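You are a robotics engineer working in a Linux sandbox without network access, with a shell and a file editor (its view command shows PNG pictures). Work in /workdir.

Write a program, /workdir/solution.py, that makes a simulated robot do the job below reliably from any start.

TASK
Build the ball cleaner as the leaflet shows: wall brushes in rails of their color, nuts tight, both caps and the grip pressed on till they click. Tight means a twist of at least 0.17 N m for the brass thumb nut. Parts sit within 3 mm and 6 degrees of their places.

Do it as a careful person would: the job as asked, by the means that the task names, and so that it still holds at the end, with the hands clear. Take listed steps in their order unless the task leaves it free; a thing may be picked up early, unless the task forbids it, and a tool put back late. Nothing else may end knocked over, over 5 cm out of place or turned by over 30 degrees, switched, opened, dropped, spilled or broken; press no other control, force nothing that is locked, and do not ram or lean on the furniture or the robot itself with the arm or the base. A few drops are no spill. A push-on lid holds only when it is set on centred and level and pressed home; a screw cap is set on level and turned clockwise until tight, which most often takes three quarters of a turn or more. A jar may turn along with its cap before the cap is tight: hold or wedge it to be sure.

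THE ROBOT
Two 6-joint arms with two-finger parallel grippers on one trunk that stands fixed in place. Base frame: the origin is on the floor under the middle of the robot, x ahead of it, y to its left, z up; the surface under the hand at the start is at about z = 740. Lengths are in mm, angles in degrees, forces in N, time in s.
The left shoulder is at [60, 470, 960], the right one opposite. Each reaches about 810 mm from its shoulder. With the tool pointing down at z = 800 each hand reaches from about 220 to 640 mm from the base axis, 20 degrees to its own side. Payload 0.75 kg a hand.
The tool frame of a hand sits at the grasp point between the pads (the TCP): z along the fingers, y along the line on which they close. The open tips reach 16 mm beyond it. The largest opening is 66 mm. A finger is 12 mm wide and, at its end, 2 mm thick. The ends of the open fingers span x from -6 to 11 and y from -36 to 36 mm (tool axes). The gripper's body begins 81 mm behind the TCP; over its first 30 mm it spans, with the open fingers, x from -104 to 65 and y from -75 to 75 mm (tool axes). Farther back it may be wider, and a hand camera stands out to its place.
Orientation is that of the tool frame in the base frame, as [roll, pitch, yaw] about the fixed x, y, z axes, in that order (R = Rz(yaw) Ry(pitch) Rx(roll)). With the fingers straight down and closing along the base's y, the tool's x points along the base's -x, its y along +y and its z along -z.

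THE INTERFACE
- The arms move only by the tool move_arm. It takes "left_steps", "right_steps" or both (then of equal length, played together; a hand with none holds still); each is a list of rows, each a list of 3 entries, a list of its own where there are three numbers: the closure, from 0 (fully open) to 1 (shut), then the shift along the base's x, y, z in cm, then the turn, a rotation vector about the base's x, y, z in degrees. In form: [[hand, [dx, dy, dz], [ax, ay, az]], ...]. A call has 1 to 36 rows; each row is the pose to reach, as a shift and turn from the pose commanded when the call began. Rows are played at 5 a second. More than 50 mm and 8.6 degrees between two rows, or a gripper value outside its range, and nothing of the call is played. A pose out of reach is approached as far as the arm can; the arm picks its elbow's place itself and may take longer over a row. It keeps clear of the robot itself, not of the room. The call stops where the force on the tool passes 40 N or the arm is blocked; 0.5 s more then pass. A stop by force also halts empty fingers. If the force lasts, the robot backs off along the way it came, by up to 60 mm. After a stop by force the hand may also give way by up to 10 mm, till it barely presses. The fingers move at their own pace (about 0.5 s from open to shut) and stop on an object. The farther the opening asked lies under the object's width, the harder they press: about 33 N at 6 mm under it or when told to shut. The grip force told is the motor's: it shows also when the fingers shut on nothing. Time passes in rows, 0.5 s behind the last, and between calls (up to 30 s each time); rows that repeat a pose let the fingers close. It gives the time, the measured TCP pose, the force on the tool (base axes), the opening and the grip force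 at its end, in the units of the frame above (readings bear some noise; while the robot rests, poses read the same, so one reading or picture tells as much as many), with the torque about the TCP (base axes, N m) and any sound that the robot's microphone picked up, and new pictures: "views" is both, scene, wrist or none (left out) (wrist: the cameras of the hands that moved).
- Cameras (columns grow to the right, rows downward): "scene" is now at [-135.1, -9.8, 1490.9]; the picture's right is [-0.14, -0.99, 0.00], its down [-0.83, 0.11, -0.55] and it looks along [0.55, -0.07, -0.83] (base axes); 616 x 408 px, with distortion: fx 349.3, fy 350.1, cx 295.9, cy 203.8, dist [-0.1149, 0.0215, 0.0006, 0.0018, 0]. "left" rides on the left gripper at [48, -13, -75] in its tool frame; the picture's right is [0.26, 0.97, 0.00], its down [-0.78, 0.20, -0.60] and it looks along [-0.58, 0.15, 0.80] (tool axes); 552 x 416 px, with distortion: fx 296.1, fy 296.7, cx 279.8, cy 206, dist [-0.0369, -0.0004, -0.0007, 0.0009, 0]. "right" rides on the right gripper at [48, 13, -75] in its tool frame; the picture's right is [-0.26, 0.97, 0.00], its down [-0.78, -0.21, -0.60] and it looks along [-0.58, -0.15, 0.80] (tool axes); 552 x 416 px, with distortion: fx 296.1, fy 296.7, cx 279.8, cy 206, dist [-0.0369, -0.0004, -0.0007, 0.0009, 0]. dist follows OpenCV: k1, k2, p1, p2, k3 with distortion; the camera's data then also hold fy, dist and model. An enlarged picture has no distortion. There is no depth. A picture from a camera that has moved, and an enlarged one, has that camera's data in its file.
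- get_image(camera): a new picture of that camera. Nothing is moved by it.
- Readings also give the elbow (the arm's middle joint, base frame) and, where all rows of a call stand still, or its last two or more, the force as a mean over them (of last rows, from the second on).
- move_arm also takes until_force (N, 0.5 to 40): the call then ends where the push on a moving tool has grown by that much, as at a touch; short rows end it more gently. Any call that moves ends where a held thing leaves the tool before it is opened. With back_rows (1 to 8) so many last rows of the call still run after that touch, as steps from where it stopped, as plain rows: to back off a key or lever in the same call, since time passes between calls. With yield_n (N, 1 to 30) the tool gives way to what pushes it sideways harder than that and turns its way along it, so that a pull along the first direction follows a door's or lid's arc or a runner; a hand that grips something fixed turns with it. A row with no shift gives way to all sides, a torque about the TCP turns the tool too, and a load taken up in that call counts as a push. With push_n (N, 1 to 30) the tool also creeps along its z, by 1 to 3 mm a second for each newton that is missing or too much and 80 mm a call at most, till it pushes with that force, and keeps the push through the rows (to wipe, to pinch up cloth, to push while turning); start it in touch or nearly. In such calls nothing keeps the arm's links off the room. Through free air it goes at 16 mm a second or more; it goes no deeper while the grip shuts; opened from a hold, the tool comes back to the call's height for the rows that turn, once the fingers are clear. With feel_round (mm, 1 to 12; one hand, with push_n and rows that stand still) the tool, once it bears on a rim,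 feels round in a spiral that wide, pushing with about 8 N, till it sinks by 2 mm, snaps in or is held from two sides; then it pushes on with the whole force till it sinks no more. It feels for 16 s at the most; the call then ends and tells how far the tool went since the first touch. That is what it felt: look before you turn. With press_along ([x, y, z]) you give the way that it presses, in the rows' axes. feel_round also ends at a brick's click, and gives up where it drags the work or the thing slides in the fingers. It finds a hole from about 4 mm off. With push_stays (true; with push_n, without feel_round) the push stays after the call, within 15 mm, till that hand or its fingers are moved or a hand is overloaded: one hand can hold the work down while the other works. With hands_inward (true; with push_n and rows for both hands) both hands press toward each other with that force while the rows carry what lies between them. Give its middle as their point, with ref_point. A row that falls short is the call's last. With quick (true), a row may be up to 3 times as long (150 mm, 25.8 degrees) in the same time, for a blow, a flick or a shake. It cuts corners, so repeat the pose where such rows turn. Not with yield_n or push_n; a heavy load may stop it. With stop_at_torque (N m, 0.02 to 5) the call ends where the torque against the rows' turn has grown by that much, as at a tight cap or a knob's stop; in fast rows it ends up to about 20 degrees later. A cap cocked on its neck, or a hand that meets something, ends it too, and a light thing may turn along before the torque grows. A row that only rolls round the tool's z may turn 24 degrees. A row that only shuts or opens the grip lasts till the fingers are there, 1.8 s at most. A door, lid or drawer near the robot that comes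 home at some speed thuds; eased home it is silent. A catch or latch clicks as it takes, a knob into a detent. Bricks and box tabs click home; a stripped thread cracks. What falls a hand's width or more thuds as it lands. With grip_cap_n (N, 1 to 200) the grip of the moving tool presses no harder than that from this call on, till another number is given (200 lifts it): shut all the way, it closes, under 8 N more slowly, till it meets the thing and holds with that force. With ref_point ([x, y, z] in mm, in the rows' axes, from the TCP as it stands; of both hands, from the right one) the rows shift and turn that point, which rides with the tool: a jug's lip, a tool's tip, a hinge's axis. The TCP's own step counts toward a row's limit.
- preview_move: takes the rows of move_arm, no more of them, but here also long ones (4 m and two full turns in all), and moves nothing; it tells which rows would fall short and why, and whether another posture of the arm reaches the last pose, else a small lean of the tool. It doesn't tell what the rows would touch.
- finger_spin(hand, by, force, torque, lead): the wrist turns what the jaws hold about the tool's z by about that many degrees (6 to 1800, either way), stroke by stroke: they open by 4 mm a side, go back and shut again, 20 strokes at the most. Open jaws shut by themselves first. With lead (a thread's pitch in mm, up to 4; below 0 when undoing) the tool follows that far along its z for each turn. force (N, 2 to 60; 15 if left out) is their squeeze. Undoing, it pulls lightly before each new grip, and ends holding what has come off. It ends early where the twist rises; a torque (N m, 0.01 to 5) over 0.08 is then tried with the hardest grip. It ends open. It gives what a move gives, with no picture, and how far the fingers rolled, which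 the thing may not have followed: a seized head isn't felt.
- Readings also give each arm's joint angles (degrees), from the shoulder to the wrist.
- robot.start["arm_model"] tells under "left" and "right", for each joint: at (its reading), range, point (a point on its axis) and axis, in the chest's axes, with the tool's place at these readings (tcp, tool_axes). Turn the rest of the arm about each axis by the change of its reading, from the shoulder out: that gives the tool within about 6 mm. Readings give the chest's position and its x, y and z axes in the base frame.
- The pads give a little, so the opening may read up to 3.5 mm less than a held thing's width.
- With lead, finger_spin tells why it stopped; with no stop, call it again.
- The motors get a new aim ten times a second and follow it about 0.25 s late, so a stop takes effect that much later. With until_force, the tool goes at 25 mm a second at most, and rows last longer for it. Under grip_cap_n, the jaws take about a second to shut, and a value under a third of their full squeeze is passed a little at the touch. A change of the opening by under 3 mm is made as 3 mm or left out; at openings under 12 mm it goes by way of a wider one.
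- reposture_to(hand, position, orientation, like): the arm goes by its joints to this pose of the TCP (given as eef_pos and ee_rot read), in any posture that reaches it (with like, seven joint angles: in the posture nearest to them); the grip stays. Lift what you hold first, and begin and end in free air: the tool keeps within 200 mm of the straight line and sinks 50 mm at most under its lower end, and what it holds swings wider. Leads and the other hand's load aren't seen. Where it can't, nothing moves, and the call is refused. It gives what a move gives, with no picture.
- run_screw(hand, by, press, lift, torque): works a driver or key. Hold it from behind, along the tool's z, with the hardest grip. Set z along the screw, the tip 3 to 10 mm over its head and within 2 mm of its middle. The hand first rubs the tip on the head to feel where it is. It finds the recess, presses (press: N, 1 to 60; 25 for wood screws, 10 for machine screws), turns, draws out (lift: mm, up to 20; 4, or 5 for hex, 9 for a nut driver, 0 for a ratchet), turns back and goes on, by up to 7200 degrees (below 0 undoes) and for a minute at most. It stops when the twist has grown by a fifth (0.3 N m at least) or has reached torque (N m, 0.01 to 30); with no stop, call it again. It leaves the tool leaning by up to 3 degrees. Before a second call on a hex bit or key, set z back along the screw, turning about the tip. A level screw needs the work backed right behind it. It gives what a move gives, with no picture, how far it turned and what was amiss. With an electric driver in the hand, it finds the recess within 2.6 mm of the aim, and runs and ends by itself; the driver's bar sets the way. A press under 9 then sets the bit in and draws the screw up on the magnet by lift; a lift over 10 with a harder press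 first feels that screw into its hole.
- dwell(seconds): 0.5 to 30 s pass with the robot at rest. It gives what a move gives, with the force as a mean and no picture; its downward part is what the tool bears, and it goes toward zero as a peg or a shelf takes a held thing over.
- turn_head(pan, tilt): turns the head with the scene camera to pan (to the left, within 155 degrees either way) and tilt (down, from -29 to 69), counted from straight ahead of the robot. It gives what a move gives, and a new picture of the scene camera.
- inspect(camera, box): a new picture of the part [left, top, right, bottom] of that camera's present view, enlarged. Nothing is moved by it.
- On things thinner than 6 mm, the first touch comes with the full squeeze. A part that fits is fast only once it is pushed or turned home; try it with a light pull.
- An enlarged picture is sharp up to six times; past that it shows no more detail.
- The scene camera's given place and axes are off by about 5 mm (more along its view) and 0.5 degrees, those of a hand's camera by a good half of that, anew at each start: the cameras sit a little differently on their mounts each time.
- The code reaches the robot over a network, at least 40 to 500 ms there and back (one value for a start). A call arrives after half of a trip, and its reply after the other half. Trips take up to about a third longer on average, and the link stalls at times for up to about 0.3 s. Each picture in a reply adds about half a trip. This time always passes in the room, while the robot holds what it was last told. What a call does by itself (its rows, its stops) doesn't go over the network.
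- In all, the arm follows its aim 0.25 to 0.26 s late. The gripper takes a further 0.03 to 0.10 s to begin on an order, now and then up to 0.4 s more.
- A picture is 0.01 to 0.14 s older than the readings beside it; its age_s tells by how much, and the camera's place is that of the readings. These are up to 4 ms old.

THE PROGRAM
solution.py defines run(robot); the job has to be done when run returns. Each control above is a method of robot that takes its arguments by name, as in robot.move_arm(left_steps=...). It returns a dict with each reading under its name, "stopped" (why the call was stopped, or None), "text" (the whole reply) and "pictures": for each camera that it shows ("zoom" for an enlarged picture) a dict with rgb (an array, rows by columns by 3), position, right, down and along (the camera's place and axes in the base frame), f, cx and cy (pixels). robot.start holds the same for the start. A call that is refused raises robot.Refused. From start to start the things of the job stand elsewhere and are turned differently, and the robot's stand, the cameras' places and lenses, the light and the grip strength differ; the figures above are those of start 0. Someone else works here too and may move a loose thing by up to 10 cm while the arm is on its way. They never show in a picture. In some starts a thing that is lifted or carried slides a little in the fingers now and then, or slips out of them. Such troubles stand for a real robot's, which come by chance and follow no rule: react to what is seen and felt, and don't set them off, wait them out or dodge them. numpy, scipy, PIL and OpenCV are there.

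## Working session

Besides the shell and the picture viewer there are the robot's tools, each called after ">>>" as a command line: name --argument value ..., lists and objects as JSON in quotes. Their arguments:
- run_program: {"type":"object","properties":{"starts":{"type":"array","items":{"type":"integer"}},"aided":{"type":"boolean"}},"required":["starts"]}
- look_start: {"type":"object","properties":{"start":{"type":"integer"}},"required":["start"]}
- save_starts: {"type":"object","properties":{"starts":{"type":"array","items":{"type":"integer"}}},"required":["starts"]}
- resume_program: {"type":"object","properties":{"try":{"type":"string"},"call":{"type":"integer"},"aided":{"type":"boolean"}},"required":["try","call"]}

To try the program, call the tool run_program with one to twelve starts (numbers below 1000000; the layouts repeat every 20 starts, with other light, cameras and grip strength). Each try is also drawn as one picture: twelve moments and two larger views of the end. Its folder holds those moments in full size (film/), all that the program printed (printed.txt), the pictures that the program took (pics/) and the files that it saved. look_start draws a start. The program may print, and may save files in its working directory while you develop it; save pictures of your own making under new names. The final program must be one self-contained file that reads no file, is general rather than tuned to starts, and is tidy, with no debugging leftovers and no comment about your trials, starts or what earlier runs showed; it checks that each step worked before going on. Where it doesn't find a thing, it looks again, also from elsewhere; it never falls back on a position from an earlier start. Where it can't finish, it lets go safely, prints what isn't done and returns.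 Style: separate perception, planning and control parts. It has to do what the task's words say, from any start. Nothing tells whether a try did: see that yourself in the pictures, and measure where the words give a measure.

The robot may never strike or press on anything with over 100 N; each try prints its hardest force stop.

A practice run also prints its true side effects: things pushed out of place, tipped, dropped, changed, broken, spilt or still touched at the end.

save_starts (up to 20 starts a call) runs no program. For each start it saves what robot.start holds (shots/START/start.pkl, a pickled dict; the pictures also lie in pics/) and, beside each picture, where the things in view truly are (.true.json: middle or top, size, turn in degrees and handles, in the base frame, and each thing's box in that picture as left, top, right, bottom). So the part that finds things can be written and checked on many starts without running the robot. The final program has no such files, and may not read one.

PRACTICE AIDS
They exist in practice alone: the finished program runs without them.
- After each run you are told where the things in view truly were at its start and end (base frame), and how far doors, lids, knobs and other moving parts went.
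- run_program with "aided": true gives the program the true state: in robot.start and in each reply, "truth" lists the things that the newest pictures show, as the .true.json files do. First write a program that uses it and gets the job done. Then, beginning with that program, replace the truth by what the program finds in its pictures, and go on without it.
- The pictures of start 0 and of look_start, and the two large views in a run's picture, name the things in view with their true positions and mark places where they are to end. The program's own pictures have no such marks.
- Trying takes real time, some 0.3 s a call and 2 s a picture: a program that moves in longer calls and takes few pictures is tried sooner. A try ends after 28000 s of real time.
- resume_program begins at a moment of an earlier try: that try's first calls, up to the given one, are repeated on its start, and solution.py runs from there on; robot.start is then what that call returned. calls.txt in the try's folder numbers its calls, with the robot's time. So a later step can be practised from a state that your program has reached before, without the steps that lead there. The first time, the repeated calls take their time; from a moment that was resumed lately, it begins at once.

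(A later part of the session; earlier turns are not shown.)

>>> run_program --starts '[0,1,2,3,4,5,6,7,8,9,10,12]' --aided true

```text
start 0: the program ran to its end; ended at 323 s after 164 calls; force stops 0; side effects: none; picture: runs/036_start0/film.png
truly, at the start (base frame, mm): ball cleaner tub middle [515.0, 11.0, 791.0], turned -94.0 degrees; round floor brush middle [605.0, 362.0, 761.0], turned -90.0 degrees; red wall brush middle [460.0, 185.0, 779.0], turned -90.0 degrees; red wall brush middle [600.0, 185.0, 779.0], turned -90.0 degrees; blue wall brush middle [530.0, 185.0, 779.0], turned -90.0 degrees; blue wall brush middle [670.0, 185.0, 779.0], turned -90.0 degrees; paddle rotor middle [473.0, 291.0, 793.0], turned -30.0 degrees; seal ring middle [615.0, 362.0, 763.0], turned -90.0 degrees; teal bushing middle [472.0, 405.0, 758.0], turned -90.0 degrees; ball cleaner lid middle [615.0, -342.0, 769.0], turned -90.0 degrees; crank arm middle [465.0, -275.0, 767.0], turned -90.0 degrees; brass thumb nut middle [675.0, -155.0, 757.0], turned -90.0 degrees; brass thumb nut middle [610.0, -155.0, 757.0], turned -90.0 degrees; brass thumb nut middle [545.0, -155.0, 757.0], turned -90.0 degrees; green port cap middle [472.0, -168.0, 755.0], turned -90.0 degrees; black shaft cap middle [530.0, -218.0, 757.0], turned -90.0 degrees
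truly, at the end (base frame, mm): ball cleaner tub middle [293.0, -40.0, 791.0], turned -87.0 degrees; round floor brush middle [605.0, 362.0, 761.0], turned -90.0 degrees; red wall brush middle [460.0, 185.0, 779.0], turned -90.0 degrees; red wall brush middle [600.0, 185.0, 779.0], turned -90.0 degrees; blue wall brush middle [530.0, 185.0, 779.0], turned -90.0 degrees; blue wall brush middle [670.0, 185.0, 779.0], turned -90.0 degrees; paddle rotor middle [473.0, 291.0, 793.0], turned -30.0 degrees; seal ring middle [615.0, 362.0, 763.0], turned -90.0 degrees; teal bushing middle [472.0, 405.0, 758.0], turned -90.0 degrees; ball cleaner lid middle [614.0, -343.0, 769.0], turned -90.0 degrees; crank arm middle [463.0, -276.0, 767.0], turned -90.0 degrees; brass thumb nut middle [379.0, -36.0, 843.0], turned -27.0 degrees; brass thumb nut middle [265.0, -124.0, 843.0], turned -93.0 degrees; brass thumb nut middle [543.0, -156.0, 757.0], turned -90.0 degrees; green port cap middle [470.0, -170.0, 755.0], turned -90.0 degrees; black shaft cap middle [528.0, -219.0, 757.0], turned -90.0 degrees
Trouble: the nut was let go.
ROUGH nut [ 660. -145.  747.] tilt 2 w 25
  held 22.2
Trouble: the nut had to be set down.
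OK nut 107
Trouble: the nut was let go.
ROUGH nut [ 568. -167.  765.] tilt 179 w 25
  held 23.9
Trouble: the nut had to be set down.
OK nut 118

start 1: the program ran to its end; ended at 402 s after 200 calls; force stops 0; side effects: none; picture: runs/036_start1/film.png
truly, at the start (base frame, mm): ball cleaner tub middle [493.0, 20.0, 791.0], turned -96.0 degrees; round floor brush middle [605.0, 362.0, 761.0], turned -90.0 degrees; red wall brush middle [460.0, 185.0, 779.0], turned -90.0 degrees; red wall brush middle [600.0, 185.0, 779.0], turned -90.0 degrees; blue wall brush middle [530.0, 185.0, 779.0], turned -90.0 degrees; blue wall brush middle [670.0, 185.0, 779.0], turned -90.0 degrees; paddle rotor middle [473.0, 291.0, 793.0], turned -30.0 degrees; seal ring middle [615.0, 362.0, 763.0], turned -90.0 degrees; teal bushing middle [472.0, 405.0, 758.0], turned -90.0 degrees; ball cleaner lid middle [615.0, -342.0, 769.0], turned -90.0 degrees; crank arm middle [465.0, -275.0, 767.0], turned -90.0 degrees; brass thumb nut middle [675.0, -155.0, 757.0], turned -90.0 degrees; brass thumb nut middle [610.0, -155.0, 757.0], turned -90.0 degrees; brass thumb nut middle [545.0, -155.0, 757.0], turned -90.0 degrees; green port cap middle [472.0, -168.0, 755.0], turned -90.0 degrees; black shaft cap middle [530.0, -218.0, 757.0], turned -90.0 degrees
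truly, at the end (base frame, mm): ball cleaner tub middle [288.0, -36.0, 791.0], turned -86.0 degrees; round floor brush middle [605.0, 362.0, 761.0], turned -90.0 degrees; red wall brush middle [460.0, 185.0, 779.0], turned -90.0 degrees; red wall brush middle [243.0, 2.0, 786.0], turned 49.0 degrees; blue wall brush middle [530.0, 185.0, 779.0], turned -90.0 degrees; blue wall brush middle [324.0, 7.0, 786.0], turned 139.0 degrees; paddle rotor middle [473.0, 291.0, 793.0], turned -30.0 degrees; seal ring middle [615.0, 362.0, 763.0], turned -90.0 degrees; teal bushing middle [472.0, 405.0, 758.0], turned -90.0 degrees; ball cleaner lid middle [615.0, -342.0, 769.0], turned -90.0 degrees; crank arm middle [465.0, -275.0, 767.0], turned -90.0 degrees; brass thumb nut middle [675.0, -155.0, 757.0], turned -90.0 degrees; brass thumb nut middle [610.0, -155.0, 757.0], turned -90.0 degrees; brass thumb nut middle [545.0, -155.0, 757.0], turned -90.0 degrees; green port cap middle [472.0, -168.0, 755.0], turned -90.0 degrees; black shaft cap middle [530.0, -218.0, 757.0], turned -90.0 degrees
Trouble: the red wall brush was let go.
OK red wall brush 80
Trouble: the blue wall brush was let go.
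ROUGH blue wall brush [620. 277. 764.] tilt 91 w 47
  held 39.8
Trouble: the blue wall brush had to be set down.
Trouble: a move was stopped: out of reach.
Trouble: a move was stopped: out of reach.
OK blue wall brush 223

start 2: the program ran to its end; ended at 392 s after 220 calls; force stops 0; side effects: none; picture: runs/036_start2/film.png
truly, at the start (base frame, mm): ball cleaner tub middle [500.0, -2.0, 791.0], turned -90.0 degrees; round floor brush middle [589.0, 373.0, 761.0], turned -89.0 degrees; red wall brush middle [448.0, 192.0, 779.0], turned -89.0 degrees; red wall brush middle [588.0, 196.0, 779.0], turned -89.0 degrees; blue wall brush middle [518.0, 194.0, 779.0], turned -89.0 degrees; blue wall brush middle [658.0, 198.0, 779.0], turned -89.0 degrees; paddle rotor middle [459.0, 299.0, 793.0], turned -29.0 degrees; seal ring middle [599.0, 373.0, 763.0], turned -89.0 degrees; teal bushing middle [455.0, 412.0, 758.0], turned -89.0 degrees; ball cleaner lid middle [615.0, -342.0, 769.0], turned -90.0 degrees; crank arm middle [465.0, -275.0, 767.0], turned -90.0 degrees; brass thumb nut middle [675.0, -155.0, 757.0], turned -90.0 degrees; brass thumb nut middle [610.0, -155.0, 757.0], turned -90.0 degrees; brass thumb nut middle [545.0, -155.0, 757.0], turned -90.0 degrees; green port cap middle [472.0, -168.0, 755.0], turned -90.0 degrees; black shaft cap middle [530.0, -218.0, 757.0], turned -90.0 degrees
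truly, at the end (base frame, mm): ball cleaner tub middle [297.0, -42.0, 791.0], turned -81.0 degrees; round floor brush middle [589.0, 373.0, 761.0], turned -89.0 degrees; red wall brush middle [448.0, 192.0, 779.0], turned -89.0 degrees; red wall brush middle [588.0, 196.0, 779.0], turned -89.0 degrees; blue wall brush middle [518.0, 194.0, 779.0], turned -89.0 degrees; blue wall brush middle [658.0, 198.0, 779.0], turned -89.0 degrees; paddle rotor middle [459.0, 299.0, 793.0], turned -29.0 degrees; seal ring middle [599.0, 373.0, 763.0], turned -89.0 degrees; teal bushing middle [455.0, 412.0, 758.0], turned -89.0 degrees; ball cleaner lid middle [615.0, -342.0, 769.0], turned -90.0 degrees; crank arm middle [464.0, -274.0, 767.0], turned -90.0 degrees; brass thumb nut middle [382.0, -29.0, 843.0], turned -28.0 degrees; brass thumb nut middle [278.0, -128.0, 843.0], turned -62.0 degrees; brass thumb nut middle [544.0, -154.0, 757.0], turned -90.0 degrees; green port cap middle [471.0, -168.0, 755.0], turned -90.0 degrees; black shaft cap middle [529.0, -218.0, 757.0], turned -90.0 degrees
Trouble: the nut was let go.
ROUGH nut [ 628. -175.  766.] tilt 178 w 25
  held 22.4
Trouble: the nut had to be set down.
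Trouble: the left arm cannot reach [486. -33. 778.].
OK nut 179
Trouble: the nut was let go.
ROUGH nut [ 588. -149.  748.] tilt 1 w 25
  held 22.4
Trouble: the nut had to be set down.
Trouble: the nut is not where it was.
OK nut 109

start 3: the program ran to its end; ended at 482 s after 286 calls; force stops 0; side effects: none; picture: runs/036_start3/film.png
truly, at the start (base frame, mm): ball cleaner tub middle [478.0, 12.0, 791.0], turned -92.0 degrees; round floor brush middle [602.0, 363.0, 761.0], turned -90.0 degrees; red wall brush middle [458.0, 186.0, 779.0], turned -90.0 degrees; red wall brush middle [598.0, 186.0, 779.0], turned -90.0 degrees; blue wall brush middle [528.0, 186.0, 779.0], turned -90.0 degrees; blue wall brush middle [668.0, 186.0, 779.0], turned -90.0 degrees; paddle rotor middle [471.0, 292.0, 793.0], turned -30.0 degrees; seal ring middle [613.0, 363.0, 763.0], turned -90.0 degrees; teal bushing middle [469.0, 406.0, 758.0], turned -90.0 degrees; ball cleaner lid middle [615.0, -342.0, 769.0], turned -90.0 degrees; crank arm middle [465.0, -275.0, 767.0], turned -90.0 degrees; brass thumb nut middle [675.0, -155.0, 757.0], turned -90.0 degrees; brass thumb nut middle [610.0, -155.0, 757.0], turned -90.0 degrees; brass thumb nut middle [545.0, -155.0, 757.0], turned -90.0 degrees; green port cap middle [472.0, -168.0, 755.0], turned -90.0 degrees; black shaft cap middle [530.0, -218.0, 757.0], turned -90.0 degrees
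truly, at the end (base frame, mm): ball cleaner tub middle [295.0, -41.0, 791.0], turned -86.0 degrees; round floor brush middle [601.0, 363.0, 761.0], turned -90.0 degrees; red wall brush middle [457.0, 185.0, 779.0], turned -90.0 degrees; red wall brush middle [597.0, 186.0, 779.0], turned -90.0 degrees; blue wall brush middle [527.0, 186.0, 779.0], turned -90.0 degrees; blue wall brush middle [667.0, 187.0, 779.0], turned -90.0 degrees; paddle rotor middle [470.0, 292.0, 793.0], turned -30.0 degrees; seal ring middle [302.0, -41.0, 820.0], turned -86.0 degrees; teal bushing middle [292.0, -41.0, 832.0], turned -160.0 degrees; ball cleaner lid middle [303.0, -42.0, 831.0], turned -86.0 degrees; crank arm middle [464.0, -275.0, 767.0], turned -90.0 degrees; brass thumb nut middle [674.0, -155.0, 757.0], turned -90.0 degrees; brass thumb nut middle [609.0, -155.0, 757.0], turned -90.0 degrees; brass thumb nut middle [544.0, -155.0, 757.0], turned -90.0 degrees; green port cap middle [471.0, -168.0, 755.0], turned -90.0 degrees; black shaft cap middle [529.0, -218.0, 757.0], turned -90.0 degrees
Trouble: the seal ring is not where it was.
Trouble: the seal ring is not where it was.
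Trouble: the seal ring had to be set down.
Trouble: the seal ring slipped out of the fingers.
OK seal ring 142
Trouble: the lid is not where it was.
Trouble: the lid is not where it was.
Trouble: the lid had to be set down.
OK lid 102
Trouble: the bushing was let go.
ROUGH bushing [455. 400. 764.] tilt 90 w 36
  held 28.8
Trouble: the bushing had to be set down.
OK bushing 143

start 4: the program ran to its end; ended at 264 s after 142 calls; force stops 0; side effects: none; picture: runs/036_start4/film.png
truly, at the start (base frame, mm): ball cleaner tub middle [488.0, -1.0, 791.0], turned -93.0 degrees; round floor brush middle [598.0, 347.0, 761.0], turned -91.0 degrees; red wall brush middle [451.0, 172.0, 779.0], turned -91.0 degrees; red wall brush middle [591.0, 170.0, 779.0], turned -91.0 degrees; blue wall brush middle [521.0, 171.0, 779.0], turned -91.0 degrees; blue wall brush middle [661.0, 170.0, 779.0], turned -91.0 degrees; paddle rotor middle [465.0, 278.0, 793.0], turned -31.0 degrees; seal ring middle [608.0, 347.0, 763.0], turned -91.0 degrees; teal bushing middle [465.0, 392.0, 758.0], turned -91.0 degrees; ball cleaner lid middle [615.0, -342.0, 769.0], turned -90.0 degrees; crank arm middle [465.0, -274.0, 767.0], turned -90.0 degrees; brass thumb nut middle [675.0, -155.0, 757.0], turned -90.0 degrees; brass thumb nut middle [610.0, -155.0, 757.0], turned -90.0 degrees; brass thumb nut middle [545.0, -155.0, 757.0], turned -90.0 degrees; green port cap middle [472.0, -168.0, 755.0], turned -90.0 degrees; black shaft cap middle [530.0, -218.0, 757.0], turned -90.0 degrees
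truly, at the end (base frame, mm): ball cleaner tub middle [290.0, -40.0, 791.0], turned -87.0 degrees; round floor brush middle [598.0, 347.0, 761.0], turned -91.0 degrees; red wall brush middle [451.0, 172.0, 779.0], turned -91.0 degrees; red wall brush middle [591.0, 170.0, 779.0], turned -91.0 degrees; blue wall brush middle [521.0, 171.0, 779.0], turned -91.0 degrees; blue wall brush middle [661.0, 170.0, 779.0], turned -91.0 degrees; paddle rotor middle [465.0, 278.0, 793.0], turned -31.0 degrees; seal ring middle [608.0, 347.0, 763.0], turned -91.0 degrees; teal bushing middle [465.0, 392.0, 758.0], turned -91.0 degrees; ball cleaner lid middle [615.0, -342.0, 769.0], turned -90.0 degrees; crank arm middle [465.0, -274.0, 767.0], turned -90.0 degrees; brass thumb nut middle [375.0, -36.0, 843.0], turned -174.0 degrees; brass thumb nut middle [262.0, -125.0, 843.0], turned -92.0 degrees; brass thumb nut middle [545.0, -155.0, 757.0], turned -90.0 degrees; green port cap middle [472.0, -168.0, 755.0], turned -90.0 degrees; black shaft cap middle [530.0, -218.0, 757.0], turned -90.0 degrees
Trouble: the nut was let go.
ROUGH nut [ 672. -158.  754.] tilt 54 w 25
  held 22.4
Trouble: the nut had to be set down.
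OK nut 107
Trouble: the nut was let go.
OK nut 61

start 5: the program ran to its end; ended at 430 s after 255 calls; force stops 0; side effects: none; picture: runs/036_start5/film.png
truly, at the start (base frame, mm): ball cleaner tub middle [509.0, -1.0, 791.0], turned -93.0 degrees; round floor brush middle [605.0, 362.0, 761.0], turned -90.0 degrees; red wall brush middle [460.0, 185.0, 779.0], turned -90.0 degrees; red wall brush middle [600.0, 185.0, 779.0], turned -90.0 degrees; blue wall brush middle [530.0, 185.0, 779.0], turned -90.0 degrees; blue wall brush middle [670.0, 185.0, 779.0], turned -90.0 degrees; paddle rotor middle [473.0, 291.0, 793.0], turned -30.0 degrees; seal ring middle [615.0, 362.0, 763.0], turned -90.0 degrees; teal bushing middle [472.0, 405.0, 758.0], turned -90.0 degrees; ball cleaner lid middle [615.0, -342.0, 769.0], turned -90.0 degrees; crank arm middle [465.0, -275.0, 767.0], turned -90.0 degrees; brass thumb nut middle [675.0, -155.0, 757.0], turned -90.0 degrees; brass thumb nut middle [610.0, -155.0, 757.0], turned -90.0 degrees; brass thumb nut middle [545.0, -155.0, 757.0], turned -90.0 degrees; green port cap middle [472.0, -168.0, 755.0], turned -90.0 degrees; black shaft cap middle [530.0, -218.0, 757.0], turned -90.0 degrees
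truly, at the end (base frame, mm): ball cleaner tub middle [297.0, -39.0, 791.0], turned -85.0 degrees; round floor brush middle [605.0, 362.0, 761.0], turned -90.0 degrees; red wall brush middle [460.0, 185.0, 779.0], turned -90.0 degrees; red wall brush middle [339.0, -76.0, 786.0], turned 50.0 degrees; blue wall brush middle [530.0, 185.0, 779.0], turned -90.0 degrees; blue wall brush middle [331.0, 5.0, 786.0], turned 140.0 degrees; paddle rotor middle [473.0, 291.0, 793.0], turned -30.0 degrees; seal ring middle [615.0, 362.0, 763.0], turned -90.0 degrees; teal bushing middle [472.0, 405.0, 758.0], turned -90.0 degrees; ball cleaner lid middle [615.0, -342.0, 769.0], turned -90.0 degrees; crank arm middle [465.0, -275.0, 767.0], turned -90.0 degrees; brass thumb nut middle [675.0, -155.0, 757.0], turned -90.0 degrees; brass thumb nut middle [610.0, -155.0, 757.0], turned -90.0 degrees; brass thumb nut middle [545.0, -155.0, 757.0], turned -90.0 degrees; green port cap middle [472.0, -168.0, 755.0], turned -90.0 degrees; black shaft cap middle [530.0, -218.0, 757.0], turned -90.0 degrees
Trouble: the red wall brush was let go.
ROUGH red wall brush [485.  70. 752.] tilt 91 w 45
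  held 38.9
Trouble: the red wall brush had to be set down.
OK red wall brush 143
Trouble: the blue wall brush was let go.
ROUGH blue wall brush [619. 261. 760.] tilt 91 w 44
  held 39.2
Trouble: the blue wall brush had to be set down.
Trouble: a move was stopped: out of reach.
Trouble: a move was stopped: out of reach.
OK blue wall brush 196

start 6: the program ran to its end; ended at 281 s after 163 calls; force stops 0; side effects: none; picture: runs/036_start6/film.png
truly, at the start (base frame, mm): ball cleaner tub middle [519.0, 9.0, 791.0], turned -90.0 degrees; round floor brush middle [605.0, 362.0, 761.0], turned -90.0 degrees; red wall brush middle [460.0, 185.0, 779.0], turned -90.0 degrees; red wall brush middle [600.0, 185.0, 779.0], turned -90.0 degrees; blue wall brush middle [530.0, 185.0, 779.0], turned -90.0 degrees; blue wall brush middle [670.0, 185.0, 779.0], turned -90.0 degrees; paddle rotor middle [473.0, 291.0, 793.0], turned -30.0 degrees; seal ring middle [615.0, 362.0, 763.0], turned -90.0 degrees; teal bushing middle [472.0, 405.0, 758.0], turned -90.0 degrees; ball cleaner lid middle [615.0, -342.0, 769.0], turned -90.0 degrees; crank arm middle [465.0, -275.0, 767.0], turned -90.0 degrees; brass thumb nut middle [675.0, -155.0, 757.0], turned -90.0 degrees; brass thumb nut middle [610.0, -155.0, 757.0], turned -90.0 degrees; brass thumb nut middle [545.0, -155.0, 757.0], turned -90.0 degrees; green port cap middle [472.0, -168.0, 755.0], turned -90.0 degrees; black shaft cap middle [530.0, -218.0, 757.0], turned -90.0 degrees
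truly, at the end (base frame, mm): ball cleaner tub middle [300.0, -37.0, 791.0], turned -85.0 degrees; round floor brush middle [605.0, 362.0, 761.0], turned -90.0 degrees; red wall brush middle [460.0, 185.0, 779.0], turned -90.0 degrees; red wall brush middle [600.0, 185.0, 779.0], turned -90.0 degrees; blue wall brush middle [530.0, 185.0, 779.0], turned -90.0 degrees; blue wall brush middle [670.0, 185.0, 779.0], turned -90.0 degrees; paddle rotor middle [473.0, 291.0, 793.0], turned -30.0 degrees; seal ring middle [615.0, 362.0, 763.0], turned -90.0 degrees; teal bushing middle [472.0, 405.0, 758.0], turned -90.0 degrees; ball cleaner lid middle [615.0, -342.0, 769.0], turned -90.0 degrees; crank arm middle [465.0, -275.0, 767.0], turned -90.0 degrees; brass thumb nut middle [386.0, -29.0, 843.0], turned 90.0 degrees; brass thumb nut middle [275.0, -122.0, 843.0], turned 87.0 degrees; brass thumb nut middle [545.0, -155.0, 757.0], turned -90.0 degrees; green port cap middle [472.0, -168.0, 755.0], turned -90.0 degrees; black shaft cap middle [530.0, -218.0, 757.0], turned -90.0 degrees
Trouble: the nut was let go.
ROUGH nut [ 673. -159.  756.] tilt 54 w 26
  held 22.5
Trouble: the nut had to be set down.
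OK nut 102
Trouble: the nut was let go.
ROUGH nut [ 595. -159.  754.] tilt 50 w 25
  held 22.5
Trouble: the nut had to be set down.
OK nut 91

start 7: the program ran to its end; ended at 340 s after 194 calls; force stops 1, the hardest at 40 N; side effects: none; picture: runs/036_start7/film.png
truly, at the start (base frame, mm): ball cleaner tub middle [519.0, 3.0, 791.0], turned -82.0 degrees; round floor brush middle [605.0, 362.0, 761.0], turned -90.0 degrees; red wall brush middle [460.0, 185.0, 779.0], turned -90.0 degrees; red wall brush middle [600.0, 185.0, 779.0], turned -90.0 degrees; blue wall brush middle [530.0, 185.0, 779.0], turned -90.0 degrees; blue wall brush middle [670.0, 185.0, 779.0], turned -90.0 degrees; paddle rotor middle [473.0, 291.0, 793.0], turned -30.0 degrees; seal ring middle [615.0, 362.0, 763.0], turned -90.0 degrees; teal bushing middle [472.0, 405.0, 758.0], turned -90.0 degrees; ball cleaner lid middle [615.0, -342.0, 769.0], turned -90.0 degrees; crank arm middle [465.0, -275.0, 767.0], turned -90.0 degrees; brass thumb nut middle [675.0, -155.0, 757.0], turned -90.0 degrees; brass thumb nut middle [610.0, -155.0, 757.0], turned -90.0 degrees; brass thumb nut middle [545.0, -155.0, 757.0], turned -90.0 degrees; green port cap middle [472.0, -168.0, 755.0], turned -90.0 degrees; black shaft cap middle [530.0, -218.0, 757.0], turned -90.0 degrees
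truly, at the end (base frame, mm): ball cleaner tub middle [282.0, -36.0, 791.0], turned -84.0 degrees; round floor brush middle [605.0, 362.0, 761.0], turned -90.0 degrees; red wall brush middle [460.0, 185.0, 779.0], turned -90.0 degrees; red wall brush middle [600.0, 185.0, 779.0], turned -90.0 degrees; blue wall brush middle [530.0, 185.0, 779.0], turned -90.0 degrees; blue wall brush middle [670.0, 185.0, 779.0], turned -90.0 degrees; paddle rotor middle [473.0, 291.0, 793.0], turned -30.0 degrees; seal ring middle [290.0, -35.0, 820.0], turned -83.0 degrees; teal bushing middle [280.0, -35.0, 832.0], turned -70.0 degrees; ball cleaner lid middle [290.0, -34.0, 831.0], turned -84.0 degrees; crank arm middle [464.0, -274.0, 767.0], turned -90.0 degrees; brass thumb nut middle [675.0, -155.0, 757.0], turned -90.0 degrees; brass thumb nut middle [610.0, -155.0, 757.0], turned -90.0 degrees; brass thumb nut middle [545.0, -155.0, 757.0], turned -90.0 degrees; green port cap middle [472.0, -168.0, 755.0], turned -90.0 degrees; black shaft cap middle [529.0, -218.0, 757.0], turned -90.0 degrees
OK seal ring 32
Trouble: the lid is not where it was.
Trouble: the lid is not where it was.
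Trouble: the lid had to be set down.
Trouble: a move was stopped: out of reach.
OK lid 114
Trouble: the bushing was let go.
ROUGH bushing [493. 341. 747.] tilt 1 w 30
  held 27.1
Trouble: the bushing had to be set down.
OK bushing 103

start 8: the program ran to its end; ended at 298 s after 159 calls; force stops 0; side effects: none; picture: runs/036_start8/film.png
truly, at the start (base frame, mm): ball cleaner tub middle [530.0, 9.0, 791.0], turned -89.0 degrees; round floor brush middle [605.0, 362.0, 761.0], turned -90.0 degrees; red wall brush middle [460.0, 185.0, 779.0], turned -90.0 degrees; red wall brush middle [600.0, 185.0, 779.0], turned -90.0 degrees; blue wall brush middle [530.0, 185.0, 779.0], turned -90.0 degrees; blue wall brush middle [670.0, 185.0, 779.0], turned -90.0 degrees; paddle rotor middle [473.0, 291.0, 793.0], turned -30.0 degrees; seal ring middle [615.0, 362.0, 763.0], turned -90.0 degrees; teal bushing middle [472.0, 405.0, 758.0], turned -90.0 degrees; ball cleaner lid middle [615.0, -342.0, 769.0], turned -90.0 degrees; crank arm middle [465.0, -275.0, 767.0], turned -90.0 degrees; brass thumb nut middle [675.0, -155.0, 757.0], turned -90.0 degrees; brass thumb nut middle [610.0, -155.0, 757.0], turned -90.0 degrees; brass thumb nut middle [545.0, -155.0, 757.0], turned -90.0 degrees; green port cap middle [472.0, -168.0, 755.0], turned -90.0 degrees; black shaft cap middle [530.0, -218.0, 757.0], turned -90.0 degrees
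truly, at the end (base frame, mm): ball cleaner tub middle [297.0, -44.0, 791.0], turned -86.0 degrees; round floor brush middle [605.0, 362.0, 761.0], turned -90.0 degrees; red wall brush middle [460.0, 185.0, 779.0], turned -90.0 degrees; red wall brush middle [600.0, 185.0, 779.0], turned -90.0 degrees; blue wall brush middle [530.0, 185.0, 779.0], turned -90.0 degrees; blue wall brush middle [670.0, 185.0, 779.0], turned -90.0 degrees; paddle rotor middle [473.0, 291.0, 793.0], turned -30.0 degrees; seal ring middle [615.0, 362.0, 763.0], turned -90.0 degrees; teal bushing middle [472.0, 405.0, 758.0], turned -90.0 degrees; ball cleaner lid middle [614.0, -343.0, 769.0], turned -90.0 degrees; crank arm middle [463.0, -276.0, 767.0], turned -90.0 degrees; brass thumb nut middle [383.0, -39.0, 843.0], turned 121.0 degrees; brass thumb nut middle [270.0, -129.0, 843.0], turned -7.0 degrees; brass thumb nut middle [543.0, -156.0, 757.0], turned -90.0 degrees; green port cap middle [470.0, -169.0, 755.0], turned -90.0 degrees; black shaft cap middle [528.0, -219.0, 757.0], turned -90.0 degrees
Trouble: the nut was let go.
ROUGH nut [ 630. -140.  765.] tilt 179 w 25
  held 23.5
Trouble: the nut had to be set down.
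OK nut 154
Trouble: the nut was let go.
OK nut 55

start 9: the program ran to its end; ended at 357 s after 204 calls; force stops 0; side effects: none; picture: runs/036_start9/film.png
truly, at the start (base frame, mm): ball cleaner tub middle [479.0, 21.0, 791.0], turned -90.0 degrees; round floor brush middle [605.0, 362.0, 761.0], turned -90.0 degrees; red wall brush middle [460.0, 185.0, 779.0], turned -90.0 degrees; red wall brush middle [600.0, 185.0, 779.0], turned -90.0 degrees; blue wall brush middle [530.0, 185.0, 779.0], turned -90.0 degrees; blue wall brush middle [670.0, 185.0, 779.0], turned -90.0 degrees; paddle rotor middle [473.0, 291.0, 793.0], turned -30.0 degrees; seal ring middle [615.0, 362.0, 763.0], turned -90.0 degrees; teal bushing middle [472.0, 405.0, 758.0], turned -90.0 degrees; ball cleaner lid middle [615.0, -342.0, 769.0], turned -90.0 degrees; crank arm middle [465.0, -275.0, 767.0], turned -90.0 degrees; brass thumb nut middle [675.0, -155.0, 757.0], turned -90.0 degrees; brass thumb nut middle [610.0, -155.0, 757.0], turned -90.0 degrees; brass thumb nut middle [545.0, -155.0, 757.0], turned -90.0 degrees; green port cap middle [472.0, -168.0, 755.0], turned -90.0 degrees; black shaft cap middle [530.0, -218.0, 757.0], turned -90.0 degrees
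truly, at the end (base frame, mm): ball cleaner tub middle [297.0, -38.0, 791.0], turned -84.0 degrees; round floor brush middle [603.0, 361.0, 761.0], turned -91.0 degrees; red wall brush middle [456.0, 185.0, 779.0], turned -91.0 degrees; red wall brush middle [251.0, -2.0, 786.0], turned 51.0 degrees; blue wall brush middle [526.0, 185.0, 779.0], turned -91.0 degrees; blue wall brush middle [332.0, 6.0, 786.0], turned 141.0 degrees; paddle rotor middle [470.0, 291.0, 793.0], turned -31.0 degrees; seal ring middle [613.0, 360.0, 763.0], turned -91.0 degrees; teal bushing middle [471.0, 405.0, 758.0], turned -91.0 degrees; ball cleaner lid middle [615.0, -342.0, 769.0], turned -90.0 degrees; crank arm middle [465.0, -275.0, 767.0], turned -90.0 degrees; brass thumb nut middle [675.0, -155.0, 757.0], turned -90.0 degrees; brass thumb nut middle [610.0, -155.0, 757.0], turned -90.0 degrees; brass thumb nut middle [545.0, -155.0, 757.0], turned -90.0 degrees; green port cap middle [472.0, -168.0, 755.0], turned -90.0 degrees; black shaft cap middle [530.0, -218.0, 757.0], turned -90.0 degrees
Trouble: the red wall brush was let go.
OK red wall brush 64
Trouble: the blue wall brush was let go.
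ROUGH blue wall brush [652. 204. 759.] tilt 90 w 49
  held 39.8
Trouble: the blue wall brush had to be set down.
Trouble: a move was stopped: out of reach.
Trouble: a move was stopped: out of reach.
OK blue wall brush 205

start 10: the program ran to its end; ended at 362 s after 197 calls; force stops 0; side effects: none; picture: runs/036_start10/film.png
truly, at the start (base frame, mm): ball cleaner tub middle [543.0, 1.0, 791.0], turned -87.0 degrees; round floor brush middle [598.0, 347.0, 761.0], turned -92.0 degrees; red wall brush middle [447.0, 174.0, 779.0], turned -92.0 degrees; red wall brush middle [587.0, 170.0, 779.0], turned -92.0 degrees; blue wall brush middle [517.0, 172.0, 779.0], turned -92.0 degrees; blue wall brush middle [657.0, 168.0, 779.0], turned -92.0 degrees; paddle rotor middle [463.0, 280.0, 793.0], turned -32.0 degrees; seal ring middle [608.0, 347.0, 763.0], turned -92.0 degrees; teal bushing middle [466.0, 394.0, 758.0], turned -92.0 degrees; ball cleaner lid middle [615.0, -342.0, 769.0], turned -90.0 degrees; crank arm middle [465.0, -275.0, 767.0], turned -90.0 degrees; brass thumb nut middle [675.0, -155.0, 757.0], turned -90.0 degrees; brass thumb nut middle [610.0, -155.0, 757.0], turned -90.0 degrees; brass thumb nut middle [545.0, -155.0, 757.0], turned -90.0 degrees; green port cap middle [472.0, -168.0, 755.0], turned -90.0 degrees; black shaft cap middle [530.0, -218.0, 757.0], turned -90.0 degrees
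truly, at the end (base frame, mm): ball cleaner tub middle [297.0, -43.0, 791.0], turned -84.0 degrees; round floor brush middle [598.0, 347.0, 761.0], turned -92.0 degrees; red wall brush middle [447.0, 174.0, 779.0], turned -92.0 degrees; red wall brush middle [587.0, 170.0, 779.0], turned -92.0 degrees; blue wall brush middle [517.0, 172.0, 779.0], turned -92.0 degrees; blue wall brush middle [657.0, 168.0, 779.0], turned -92.0 degrees; paddle rotor middle [463.0, 280.0, 793.0], turned -32.0 degrees; seal ring middle [608.0, 347.0, 763.0], turned -92.0 degrees; teal bushing middle [466.0, 394.0, 758.0], turned -92.0 degrees; ball cleaner lid middle [613.0, -344.0, 769.0], turned -89.0 degrees; crank arm middle [462.0, -278.0, 767.0], turned -89.0 degrees; brass thumb nut middle [383.0, -34.0, 843.0], turned -33.0 degrees; brass thumb nut middle [274.0, -129.0, 843.0], turned 44.0 degrees; brass thumb nut middle [541.0, -157.0, 757.0], turned -90.0 degrees; green port cap middle [469.0, -171.0, 755.0], turned -90.0 degrees; black shaft cap middle [527.0, -220.0, 757.0], turned -90.0 degrees
Trouble: the nut was let go.
ROUGH nut [ 637. -166.  767.] tilt 177 w 25
  held 22.4
Trouble: the nut had to be set down.
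OK nut 154
Trouble: the nut was let go.
ROUGH nut [ 607. -151.  748.] tilt 1 w 25
  held 24.0
Trouble: the nut had to be set down.
Trouble: the nut is not where it was.
OK nut 119

start 12: the program ran to its end; ended at 300 s after 170 calls; force stops 0; side effects: none; picture: runs/036_start12/film.png
truly, at the start (base frame, mm): ball cleaner tub middle [482.0, 1.0, 791.0], turned -85.0 degrees; round floor brush middle [595.0, 355.0, 761.0], turned -89.0 degrees; red wall brush middle [454.0, 174.0, 779.0], turned -89.0 degrees; red wall brush middle [594.0, 178.0, 779.0], turned -89.0 degrees; blue wall brush middle [524.0, 176.0, 779.0], turned -89.0 degrees; blue wall brush middle [664.0, 179.0, 779.0], turned -89.0 degrees; paddle rotor middle [464.0, 281.0, 793.0], turned -29.0 degrees; seal ring middle [605.0, 355.0, 763.0], turned -89.0 degrees; teal bushing middle [461.0, 394.0, 758.0], turned -89.0 degrees; ball cleaner lid middle [615.0, -342.0, 769.0], turned -90.0 degrees; crank arm middle [465.0, -275.0, 767.0], turned -90.0 degrees; brass thumb nut middle [675.0, -155.0, 757.0], turned -90.0 degrees; brass thumb nut middle [610.0, -155.0, 757.0], turned -90.0 degrees; brass thumb nut middle [545.0, -155.0, 757.0], turned -90.0 degrees; green port cap middle [472.0, -168.0, 755.0], turned -90.0 degrees; black shaft cap middle [530.0, -218.0, 757.0], turned -90.0 degrees
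truly, at the end (base frame, mm): ball cleaner tub middle [297.0, -41.0, 791.0], turned -87.0 degrees; round floor brush middle [595.0, 355.0, 761.0], turned -89.0 degrees; red wall brush middle [454.0, 174.0, 779.0], turned -89.0 degrees; red wall brush middle [594.0, 178.0, 779.0], turned -89.0 degrees; blue wall brush middle [524.0, 176.0, 779.0], turned -89.0 degrees; blue wall brush middle [664.0, 179.0, 779.0], turned -89.0 degrees; paddle rotor middle [464.0, 281.0, 793.0], turned -29.0 degrees; seal ring middle [605.0, 355.0, 763.0], turned -89.0 degrees; teal bushing middle [461.0, 394.0, 758.0], turned -89.0 degrees; ball cleaner lid middle [614.0, -343.0, 769.0], turned -90.0 degrees; crank arm middle [464.0, -275.0, 767.0], turned -90.0 degrees; brass thumb nut middle [382.0, -36.0, 843.0], turned 15.0 degrees; brass thumb nut middle [269.0, -126.0, 843.0], turned 175.0 degrees; brass thumb nut middle [544.0, -156.0, 757.0], turned -90.0 degrees; green port cap middle [471.0, -169.0, 755.0], turned -90.0 degrees; black shaft cap middle [529.0, -219.0, 757.0], turned -90.0 degrees
Trouble: the nut was let go.
ROUGH nut [ 673. -158.  750.] tilt 0 w 25
  held 22.3
Trouble: the nut had to be set down.
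OK nut 104
Trouble: the nut was let go.
ROUGH nut [ 602. -159.  756.] tilt 54 w 27
  held 22.3
Trouble: the nut had to be set down.
OK nut 102
```

```bash
cd /workdir; echo ==7; grep -n -B14 -A8 ">>" runs/036_start7/say.txt | cut -c1-330 | head -90; echo ==1; grep -n -B6 -A2 ">>" runs/036_start1/say.txt | cut -c1-420 | head -60
```

```text
==7
165-[79 149.8]   fit scene red wall brush share 0.85 n 116 twist [ 0.3  0.1 -0.3  0.  -0.   0.2] 0.0s 
166-[79 149.8]   fit scene blue wall brush share 0.76 n 116 twist [ 0.4  0.1 -0.5  0.1 -0.  -0. ] 0.1s 
167-[79 149.8]   fit scene red wall brush share 0.73 n 117 twist [ 1.   0.3 -1.   0.1  0.   0.1] 0.1s 
168-[79 149.8]   fit scene blue wall brush share 0.79 n 127 twist [ 0.4  0.  -0.3  0.   0.  -0. ] 0.1s 
169-[79 149.8]   fit scene bushing share 0.93 n 109 twist [-0.9 -0.6 -1.1 -0.   0.   0. ] 0.0s 
170-[79 149.8] SURVEY 2s missing [] board [ 581. -283.  738.] 180; board [583. 300. 738.] 180; tub [291. -38. 739.] 6; lid [ 379. -560.  952.] -30; floor brush [619. 362. 748.] 180; rotor [491. 300. 747.] 60; red wall brush [479. 184. 747.] 1; blue wall brush [549. 184. 747.] 1; red wall brush [620. 184. 747.] 2; blue wall brush
171-[79 149.8]   SET DOWN lid [ 278. -287.  739.] tilt 0
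172-[80 156.3] move r by [ -96.7  220.7 -188.8] off [-2.4 -2.2 -2.7] Fz 0.9 w 50.6
173-[80 156.3]   before lower [-3.7  0.3 21.6  0.2  0.9  0. ] aside [0 0]
174-[81 157.8] move r by [ 2.5  2.3 -7.7] off [0.7 0.2 0.1] Fz 2.0 w 50.6 C
175-[82 159.1] move r by [-0.7 -0.2 -6.9] off [-0.3 -0.1 -0.3] Fz 2.0 w 50.6 C
176-[83 160.4] move r by [ 0.3  0.1 -7. ] off [-0.2  0.3  1.5] Fz 9.5 w 50.6 C
177-[84 161.8] move r by [ 0.2 -0.3 -5. ] off [0.3 0.3 3.3] Fz 17.7 w 50.6 C
178-[84 161.8]   LOWERED lid [0.4 0.2 0.3] [ 0.  -0.  -0.2] F [-3.1 -1.8 17.7]
179:[85 162.8]    >> move_arm stopped in row 1 (right hand): the force on the tool passed its limit at 40 N (the readings are from after the stop); the commanded pose is now the measured one || stopped in row 1 (right hand): the force on the tool passed its limit at 40 N (the readings are from after the stop); the commanded pose
180-[85 162.8] grip right 63 -> 55.0 [-1.6 -0.9 -0.2]
181-[86 164.8] move r by [ 0. -0. 45.] off [-2.8 -2.7 -0.6] Fz -4.6 w 62.7
182-[86 164.8] MISHAP the lid had to be set down
183-[87 168.1] move r by [  98.1 -222.3  164.5] off [-1.1  2.7  0.6] Fz -3.5 w 62.7
184-[89 169.4]   fit scene tub+ share 0.58 n 640 twist [-1.5  0.3  2.5  0.   0.  -0. ] 0.2s 
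185-[90 169.4]   fit scene board+ share 0.79 n 700 twist [-0.4 -0.1 -0.9 -0.   0.  -0. ] 0.2s 
186-[90 169.4]   fit scene port cap share 0.92 n 117 twist [ 0.9 -0.3  1.1 -0.  -0.   0. ] 0.0s 
187-[90 169.4]   fit scene crank share 0.81 n 219 twist [ 0.6 -0.2 -0.6  0.  -0.   0. ] 0.0s 
--
195-[91 169.4]   fit scene rotor share 0.82 n 300 twist [ 0.7 -0.4 -0.8  0.  -0.  -0. ] 0.0s 
196-[91 169.4]   fit scene red wall brush share 0.85 n 116 twist [ 0.3  0.1 -0.3  0.  -0.   0.1] 0.0s 
197-[91 169.4]   fit scene blue wall brush share 0.75 n 116 twist [-0.   0.1 -0.   0.1  0.  -0. ] 0.0s 
198-[91 169.4]   fit scene red wall brush share 0.75 n 117 twist [ 1.1  0.2 -1.   0.   0.  -0. ] 0.1s 
199-[91 169.4]   fit scene blue wall brush share 0.77 n 127 twist [ 0.2  0.  -0.2  0.   0.   0. ] 0.0s 
200-[91 169.4]   fit scene bushing share 0.93 n 109 twist [-0.9 -0.6 -1.1 -0.   0.   0. ] 0.0s 
201-[91 169.4] SURVEY 1s missing ['lid'] board [ 581. -283.  738.] 180; board [583. 300. 738.] 180; tub [292. -38. 739.] 6; floor brush [619. 362. 748.] 180; rotor [491. 300. 747.] 60; red wall brush [479. 184. 747.] 1; blue wall brush [549. 184. 747.] 1; red wall brush [620. 184. 747.] 2; blue wall brush [690. 184. 747.] 2; por
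202-[95 169.4]   SIGHT lid 1.03 [ 281. -286.  725.] y44 t0 | 0.99 [ 283. -293.  712.] y-72 t14 | 0.95 [ 285. -282.  711.] y55 t14 | 0.95 [ 286. -291.  712.] y-42 t14
203-[95 169.4]   fit scene lid share 0.66 n 453 twist [ -0.3   1.4 -11.   -0.1  -0.2  -0.1] 0.1s 
204-[95 169.4]   HUNT lid [ 278. -287.] True [ 279.  -285.3  740.6] tilt 0 16s
205-[95 169.4]     TRUE {'name': 'ball cleaner lid', 'centre': [276.0, -277.0, 748.0], 'size': [188.0, 178.0, 17.0], 'yaw': -46.0, 'tilt': 0, 'foot_top_z': [740.0, 757.0]}
206-[95 169.4] ===== APPROACH lid right [-46.   0.  13.] yaw 30 lean 0 tilt 0 w 49 at [ 279. -285.  741.]
207-[96 192.0] move r by [ -95.3  223.2 -167.5] off [ 0.6 -2.5 -1.4] Fz 2.6 w 65.8
208-[97 192.0]   fit right lid share 0.62 n 394 twist [ 0.8 -1.2  0.7 -0.1 -0.3  0.1] 0.2s 
209:[98 193.8]    >> move_arm None || right hand out of reach, approached as far as the arm can: row 3 (row 3: the arm would meet the robot's body; short by 8.0 mm and 0.0 degrees)
210-[98 193.8] move r by [  0.7   2.1 -23.1] off [-0.4 -0.6  9.7] Fz 3.3 w 65.8
211-[98 193.8] MISHAP a move was stopped: out of reach
212-[99 197.2] move r by [  95.9 -224.9  181. ] off [-1.9  1.4  1.1] Fz -3.3 w 65.8
213-[101 198.4]   fit scene tub+ share 0.58 n 642 twist [-1.4  0.3  2.4 -0.   0.   0. ] 0.2s 
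214-[102 198.4]   fit scene board+ share 0.79 n 700 twist [-0.2  0.  -0.8 -0.   0.  -0. ] 0.2s 
215-[102 198.4]   fit scene port cap share 0.92 n 117 twist [ 0.9 -0.3  1.1 -0.  -0.   0. ] 0.0s 
216-[102 198.4]   fit scene crank share 0.80 n 219 twist [ 0.6 -0.2 -0.7  0.  -0.   0. ] 0.0s 
217-[102 198.4]   fit scene grip share 0.81 n 104 twist [-2.1  1.3 -2.4  0.  -0.   0. ] 0.0s 
--
267-[128 231.6] ######## STEP bushing
268-[128 231.6] ===== APPROACH bushing left [ 0.  0. 15.] yaw 180 lean 0 tilt 0 w 30 at [485. 405. 748.]
269-[129 236.9] move l by [ 146.8 -135.6 -160.8] off [-1.  -0.8 -4.6] Fz 2.3 w 48.0
270-[129 236.9] move r by [  94.8 -497.    94.6] off [2.8 1.1 5.4] Fz -0.6 w 57.4
271-[130 236.9]   fit left board+ share 0.77 n 291 twist [-1.3 -1.3  0.9  0.3  0.7  0. ] 0.1s 
272-[130 236.9]   fit left bushing share 0.85 n 102 twist [ 0.  -0.2 -0.4 -0.   0.1 -0. ] 0.0s 
273-[131 239.0] move l by [  1.4   2.4 -21. ] off [ 1.1 -0.8  0.3] Fz 1.0 w 48.0
274-[132 239.0]   fit left board+ share 0.73 n 282 twist [-0.1  0.3  0.3  0.2  0.1  0.1] 0.1s 
275-[132 239.0]   fit left bushing share 0.82 n 102 twist [-0.  -0.1 -0.5 -0.   0.   0. ] 0.0s 
276-[133 240.9] move l by [ -1.2   0.5 -16.6] off [ 0.5  0.5 -0. ] Fz 2.4 w 48.0
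277-[134 242.4] grip left 0 -> 28.8 [ 1.4 -0.9  5.1]
278-[135 243.9] move l by [ 0. -0. 28.] off [-1.  -0.1 -0.3] Fz -4.8 w 28.8
279-[136 243.9]   fit left bushing share 0.84 n 86 twist [-0.2  0.1 -0.3  0.3  0.9  0. ] 0.1s 
280-[136 243.9]   in hand [-0.1  0.1  0.5  0.3  0.8  0.2]
281:[137 246.5]    >> move_arm None || heard: thud
282-[138 248.0] grip left 0 -> 0.0 [-7.6  2.8 -1. ]
283-[138 248.0] DEV DROP bushing from [495. 295. 874.]
284-[138 248.0] MISHAP the bushing was let go
285-[139 251.2] move l by [-154.6  244.8   71.6] off [ 0.7 -2.3 -0.9] Fz 1.3 w 0.0
286-[141 252.4]   fit scene tub+ share 0.66 n 414 twist [-0.9 -0.1  1.3 -0.   0.1 -0.1] 0.2s 
287-[142 252.4]   fit scene board+ share 0.79 n 700 twist [-0.2 -0.4 -0.5 -0.   0.  -0. ] 0.2s 
288-[142 252.4]   fit scene port cap share 0.92 n 117 twist [ 0.9 -0.3  1.3 -0.  -0.  -0. ] 0.0s 
289-[142 252.4]   fit scene crank share 0.80 n 219 twist [ 0.5 -0.2 -0.6  0.  -0.   0. ] 0.0s 
==1
169-[89 183.9]   fit left blue wall brush share 0.84 n 82 twist [-0.2 -0.1  0.  -0.1  0.2 -0.1] 0.0s 
170-[90 186.0] move l by [ -0.9   1.5 -18.3] off [-0.  -0.4  0.9] Fz 3.3 w 57.7
171-[91 187.6] grip left 0 -> 38.6 [ 4.7 -5.4  5.8]
172-[92 189.2] move l by [ 0.  0. 28.] off [-0.   0.1 -2.3] Fz -3.0 w 38.6
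173-[93 189.2]   fit left blue wall brush share 0.93 n 74 twist [ 1.7  0.5 -0.1  0.7 -0.9 -0.2] 0.1s 
174-[93 189.2]   in hand [ 0.7  0.5  0.7  0.6 -0.6 -0.2]
175:[94 191.8]    >> move_arm None || heard: thud
176-[95 193.4] grip left 0 -> 0.0 [10.  -8.  -0.4]
177-[95 193.4] DEV DROP blue wall brush from [602. 119. 863.]
--
270-[143 289.4]   LOWERED blue wall brush [0.2 0.1 0.3] [ 0.1 -0.1  0. ] F [-4.9  5.3  7.9]
271-[144 290.8] grip left 48 -> 47.6 [-5.2  5.   5.6]
272-[145 292.6] move l by [-0.   0.  33.5] off [ 0.4 -0.3  0.3] Fz -3.9 w 48.0
273-[146 292.6]   fit left blue wall brush share 0.94 n 100 twist [ 0.5  0.2 -0.8  0.1 -1.8  0.4] 0.1s 
274-[146 292.6]   RELEASED blue wall brush [ 0.1  0.1  0.3  0.1 -1.4  0.4]
275-[146 292.6] ===== APPROACH blue wall brush left [-4.  0. 54.] yaw 180 lean 60 tilt 31 w 40 at [315. 160. 753.]
276:[147 297.5]    >> move_arm None || left hand out of reach, approached as far as the arm can: row 17 (row 17: the arm would meet the robot's body; short by 8.0 mm and 0.0 degrees)
277-[147 297.5] move l by [-58.8   0.1   9.3] off [ 1.5 -1.   7.5] Fz 2.2 w 51.1
278-[147 297.5] MISHAP a move was stopped: out of reach
--
293-[152 305.5]   fit scene nut share 0.81 n 73 twist [-1.5  0.4 -1.7  0.   0.   0. ] 0.0s 
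294-[152 305.5]   fit scene nut share 0.79 n 75 twist [-1.8  0.4 -1.8 -0.   0.  -0. ] 0.0s 
295-[152 305.5]   fit scene nut share 0.73 n 76 twist [-1.5  0.3 -1.4  0.   0.  -0. ] 0.0s 
296-[152 305.5]   fit scene shaft cap share 0.85 n 60 twist [-2.2  0.7 -2.5 -0.  -0.1  0. ] 0.0s 
297-[152 305.5] SURVEY 2s missing [] board [564. 302. 739.] -180; board [ 567. -280.  740.] -180; tub [282. -37. 740.] 4; lid [ 601. -341.  764.] 0; seal ring [603. 366. 757.] 0; floor brush [600. 364. 748.] -180; rotor [473. 302. 748.] 60; red wall brush [461. 186. 748.] 1; blue wall brush [315. 160. 753.] 0; blue wall brush [531. 187. 748.] 2; port cap [ 469. -168.  749.] -180; crank [ 463. -246.  749.] 0; grip [ 4
298-[152 305.5] ===== APPROACH blue wall brush left [-4.  0. 54.] yaw 180 lean 60 tilt 31 w 40 at [315. 160. 753.]
299:[153 315.8]    >> move_arm None || left hand out of reach, approached as far as the arm can: row 30 (row 30: the arm would meet the robot's body; short by 9.0 mm and 0.0 degrees)
300-[153 315.8] move l by [ -87.9 -381.1 -170.5] off [0.1 1.1 7.6] Fz 3.3 w 51.1
301-[153 315.8] MISHAP a move was stopped: out of reach
```

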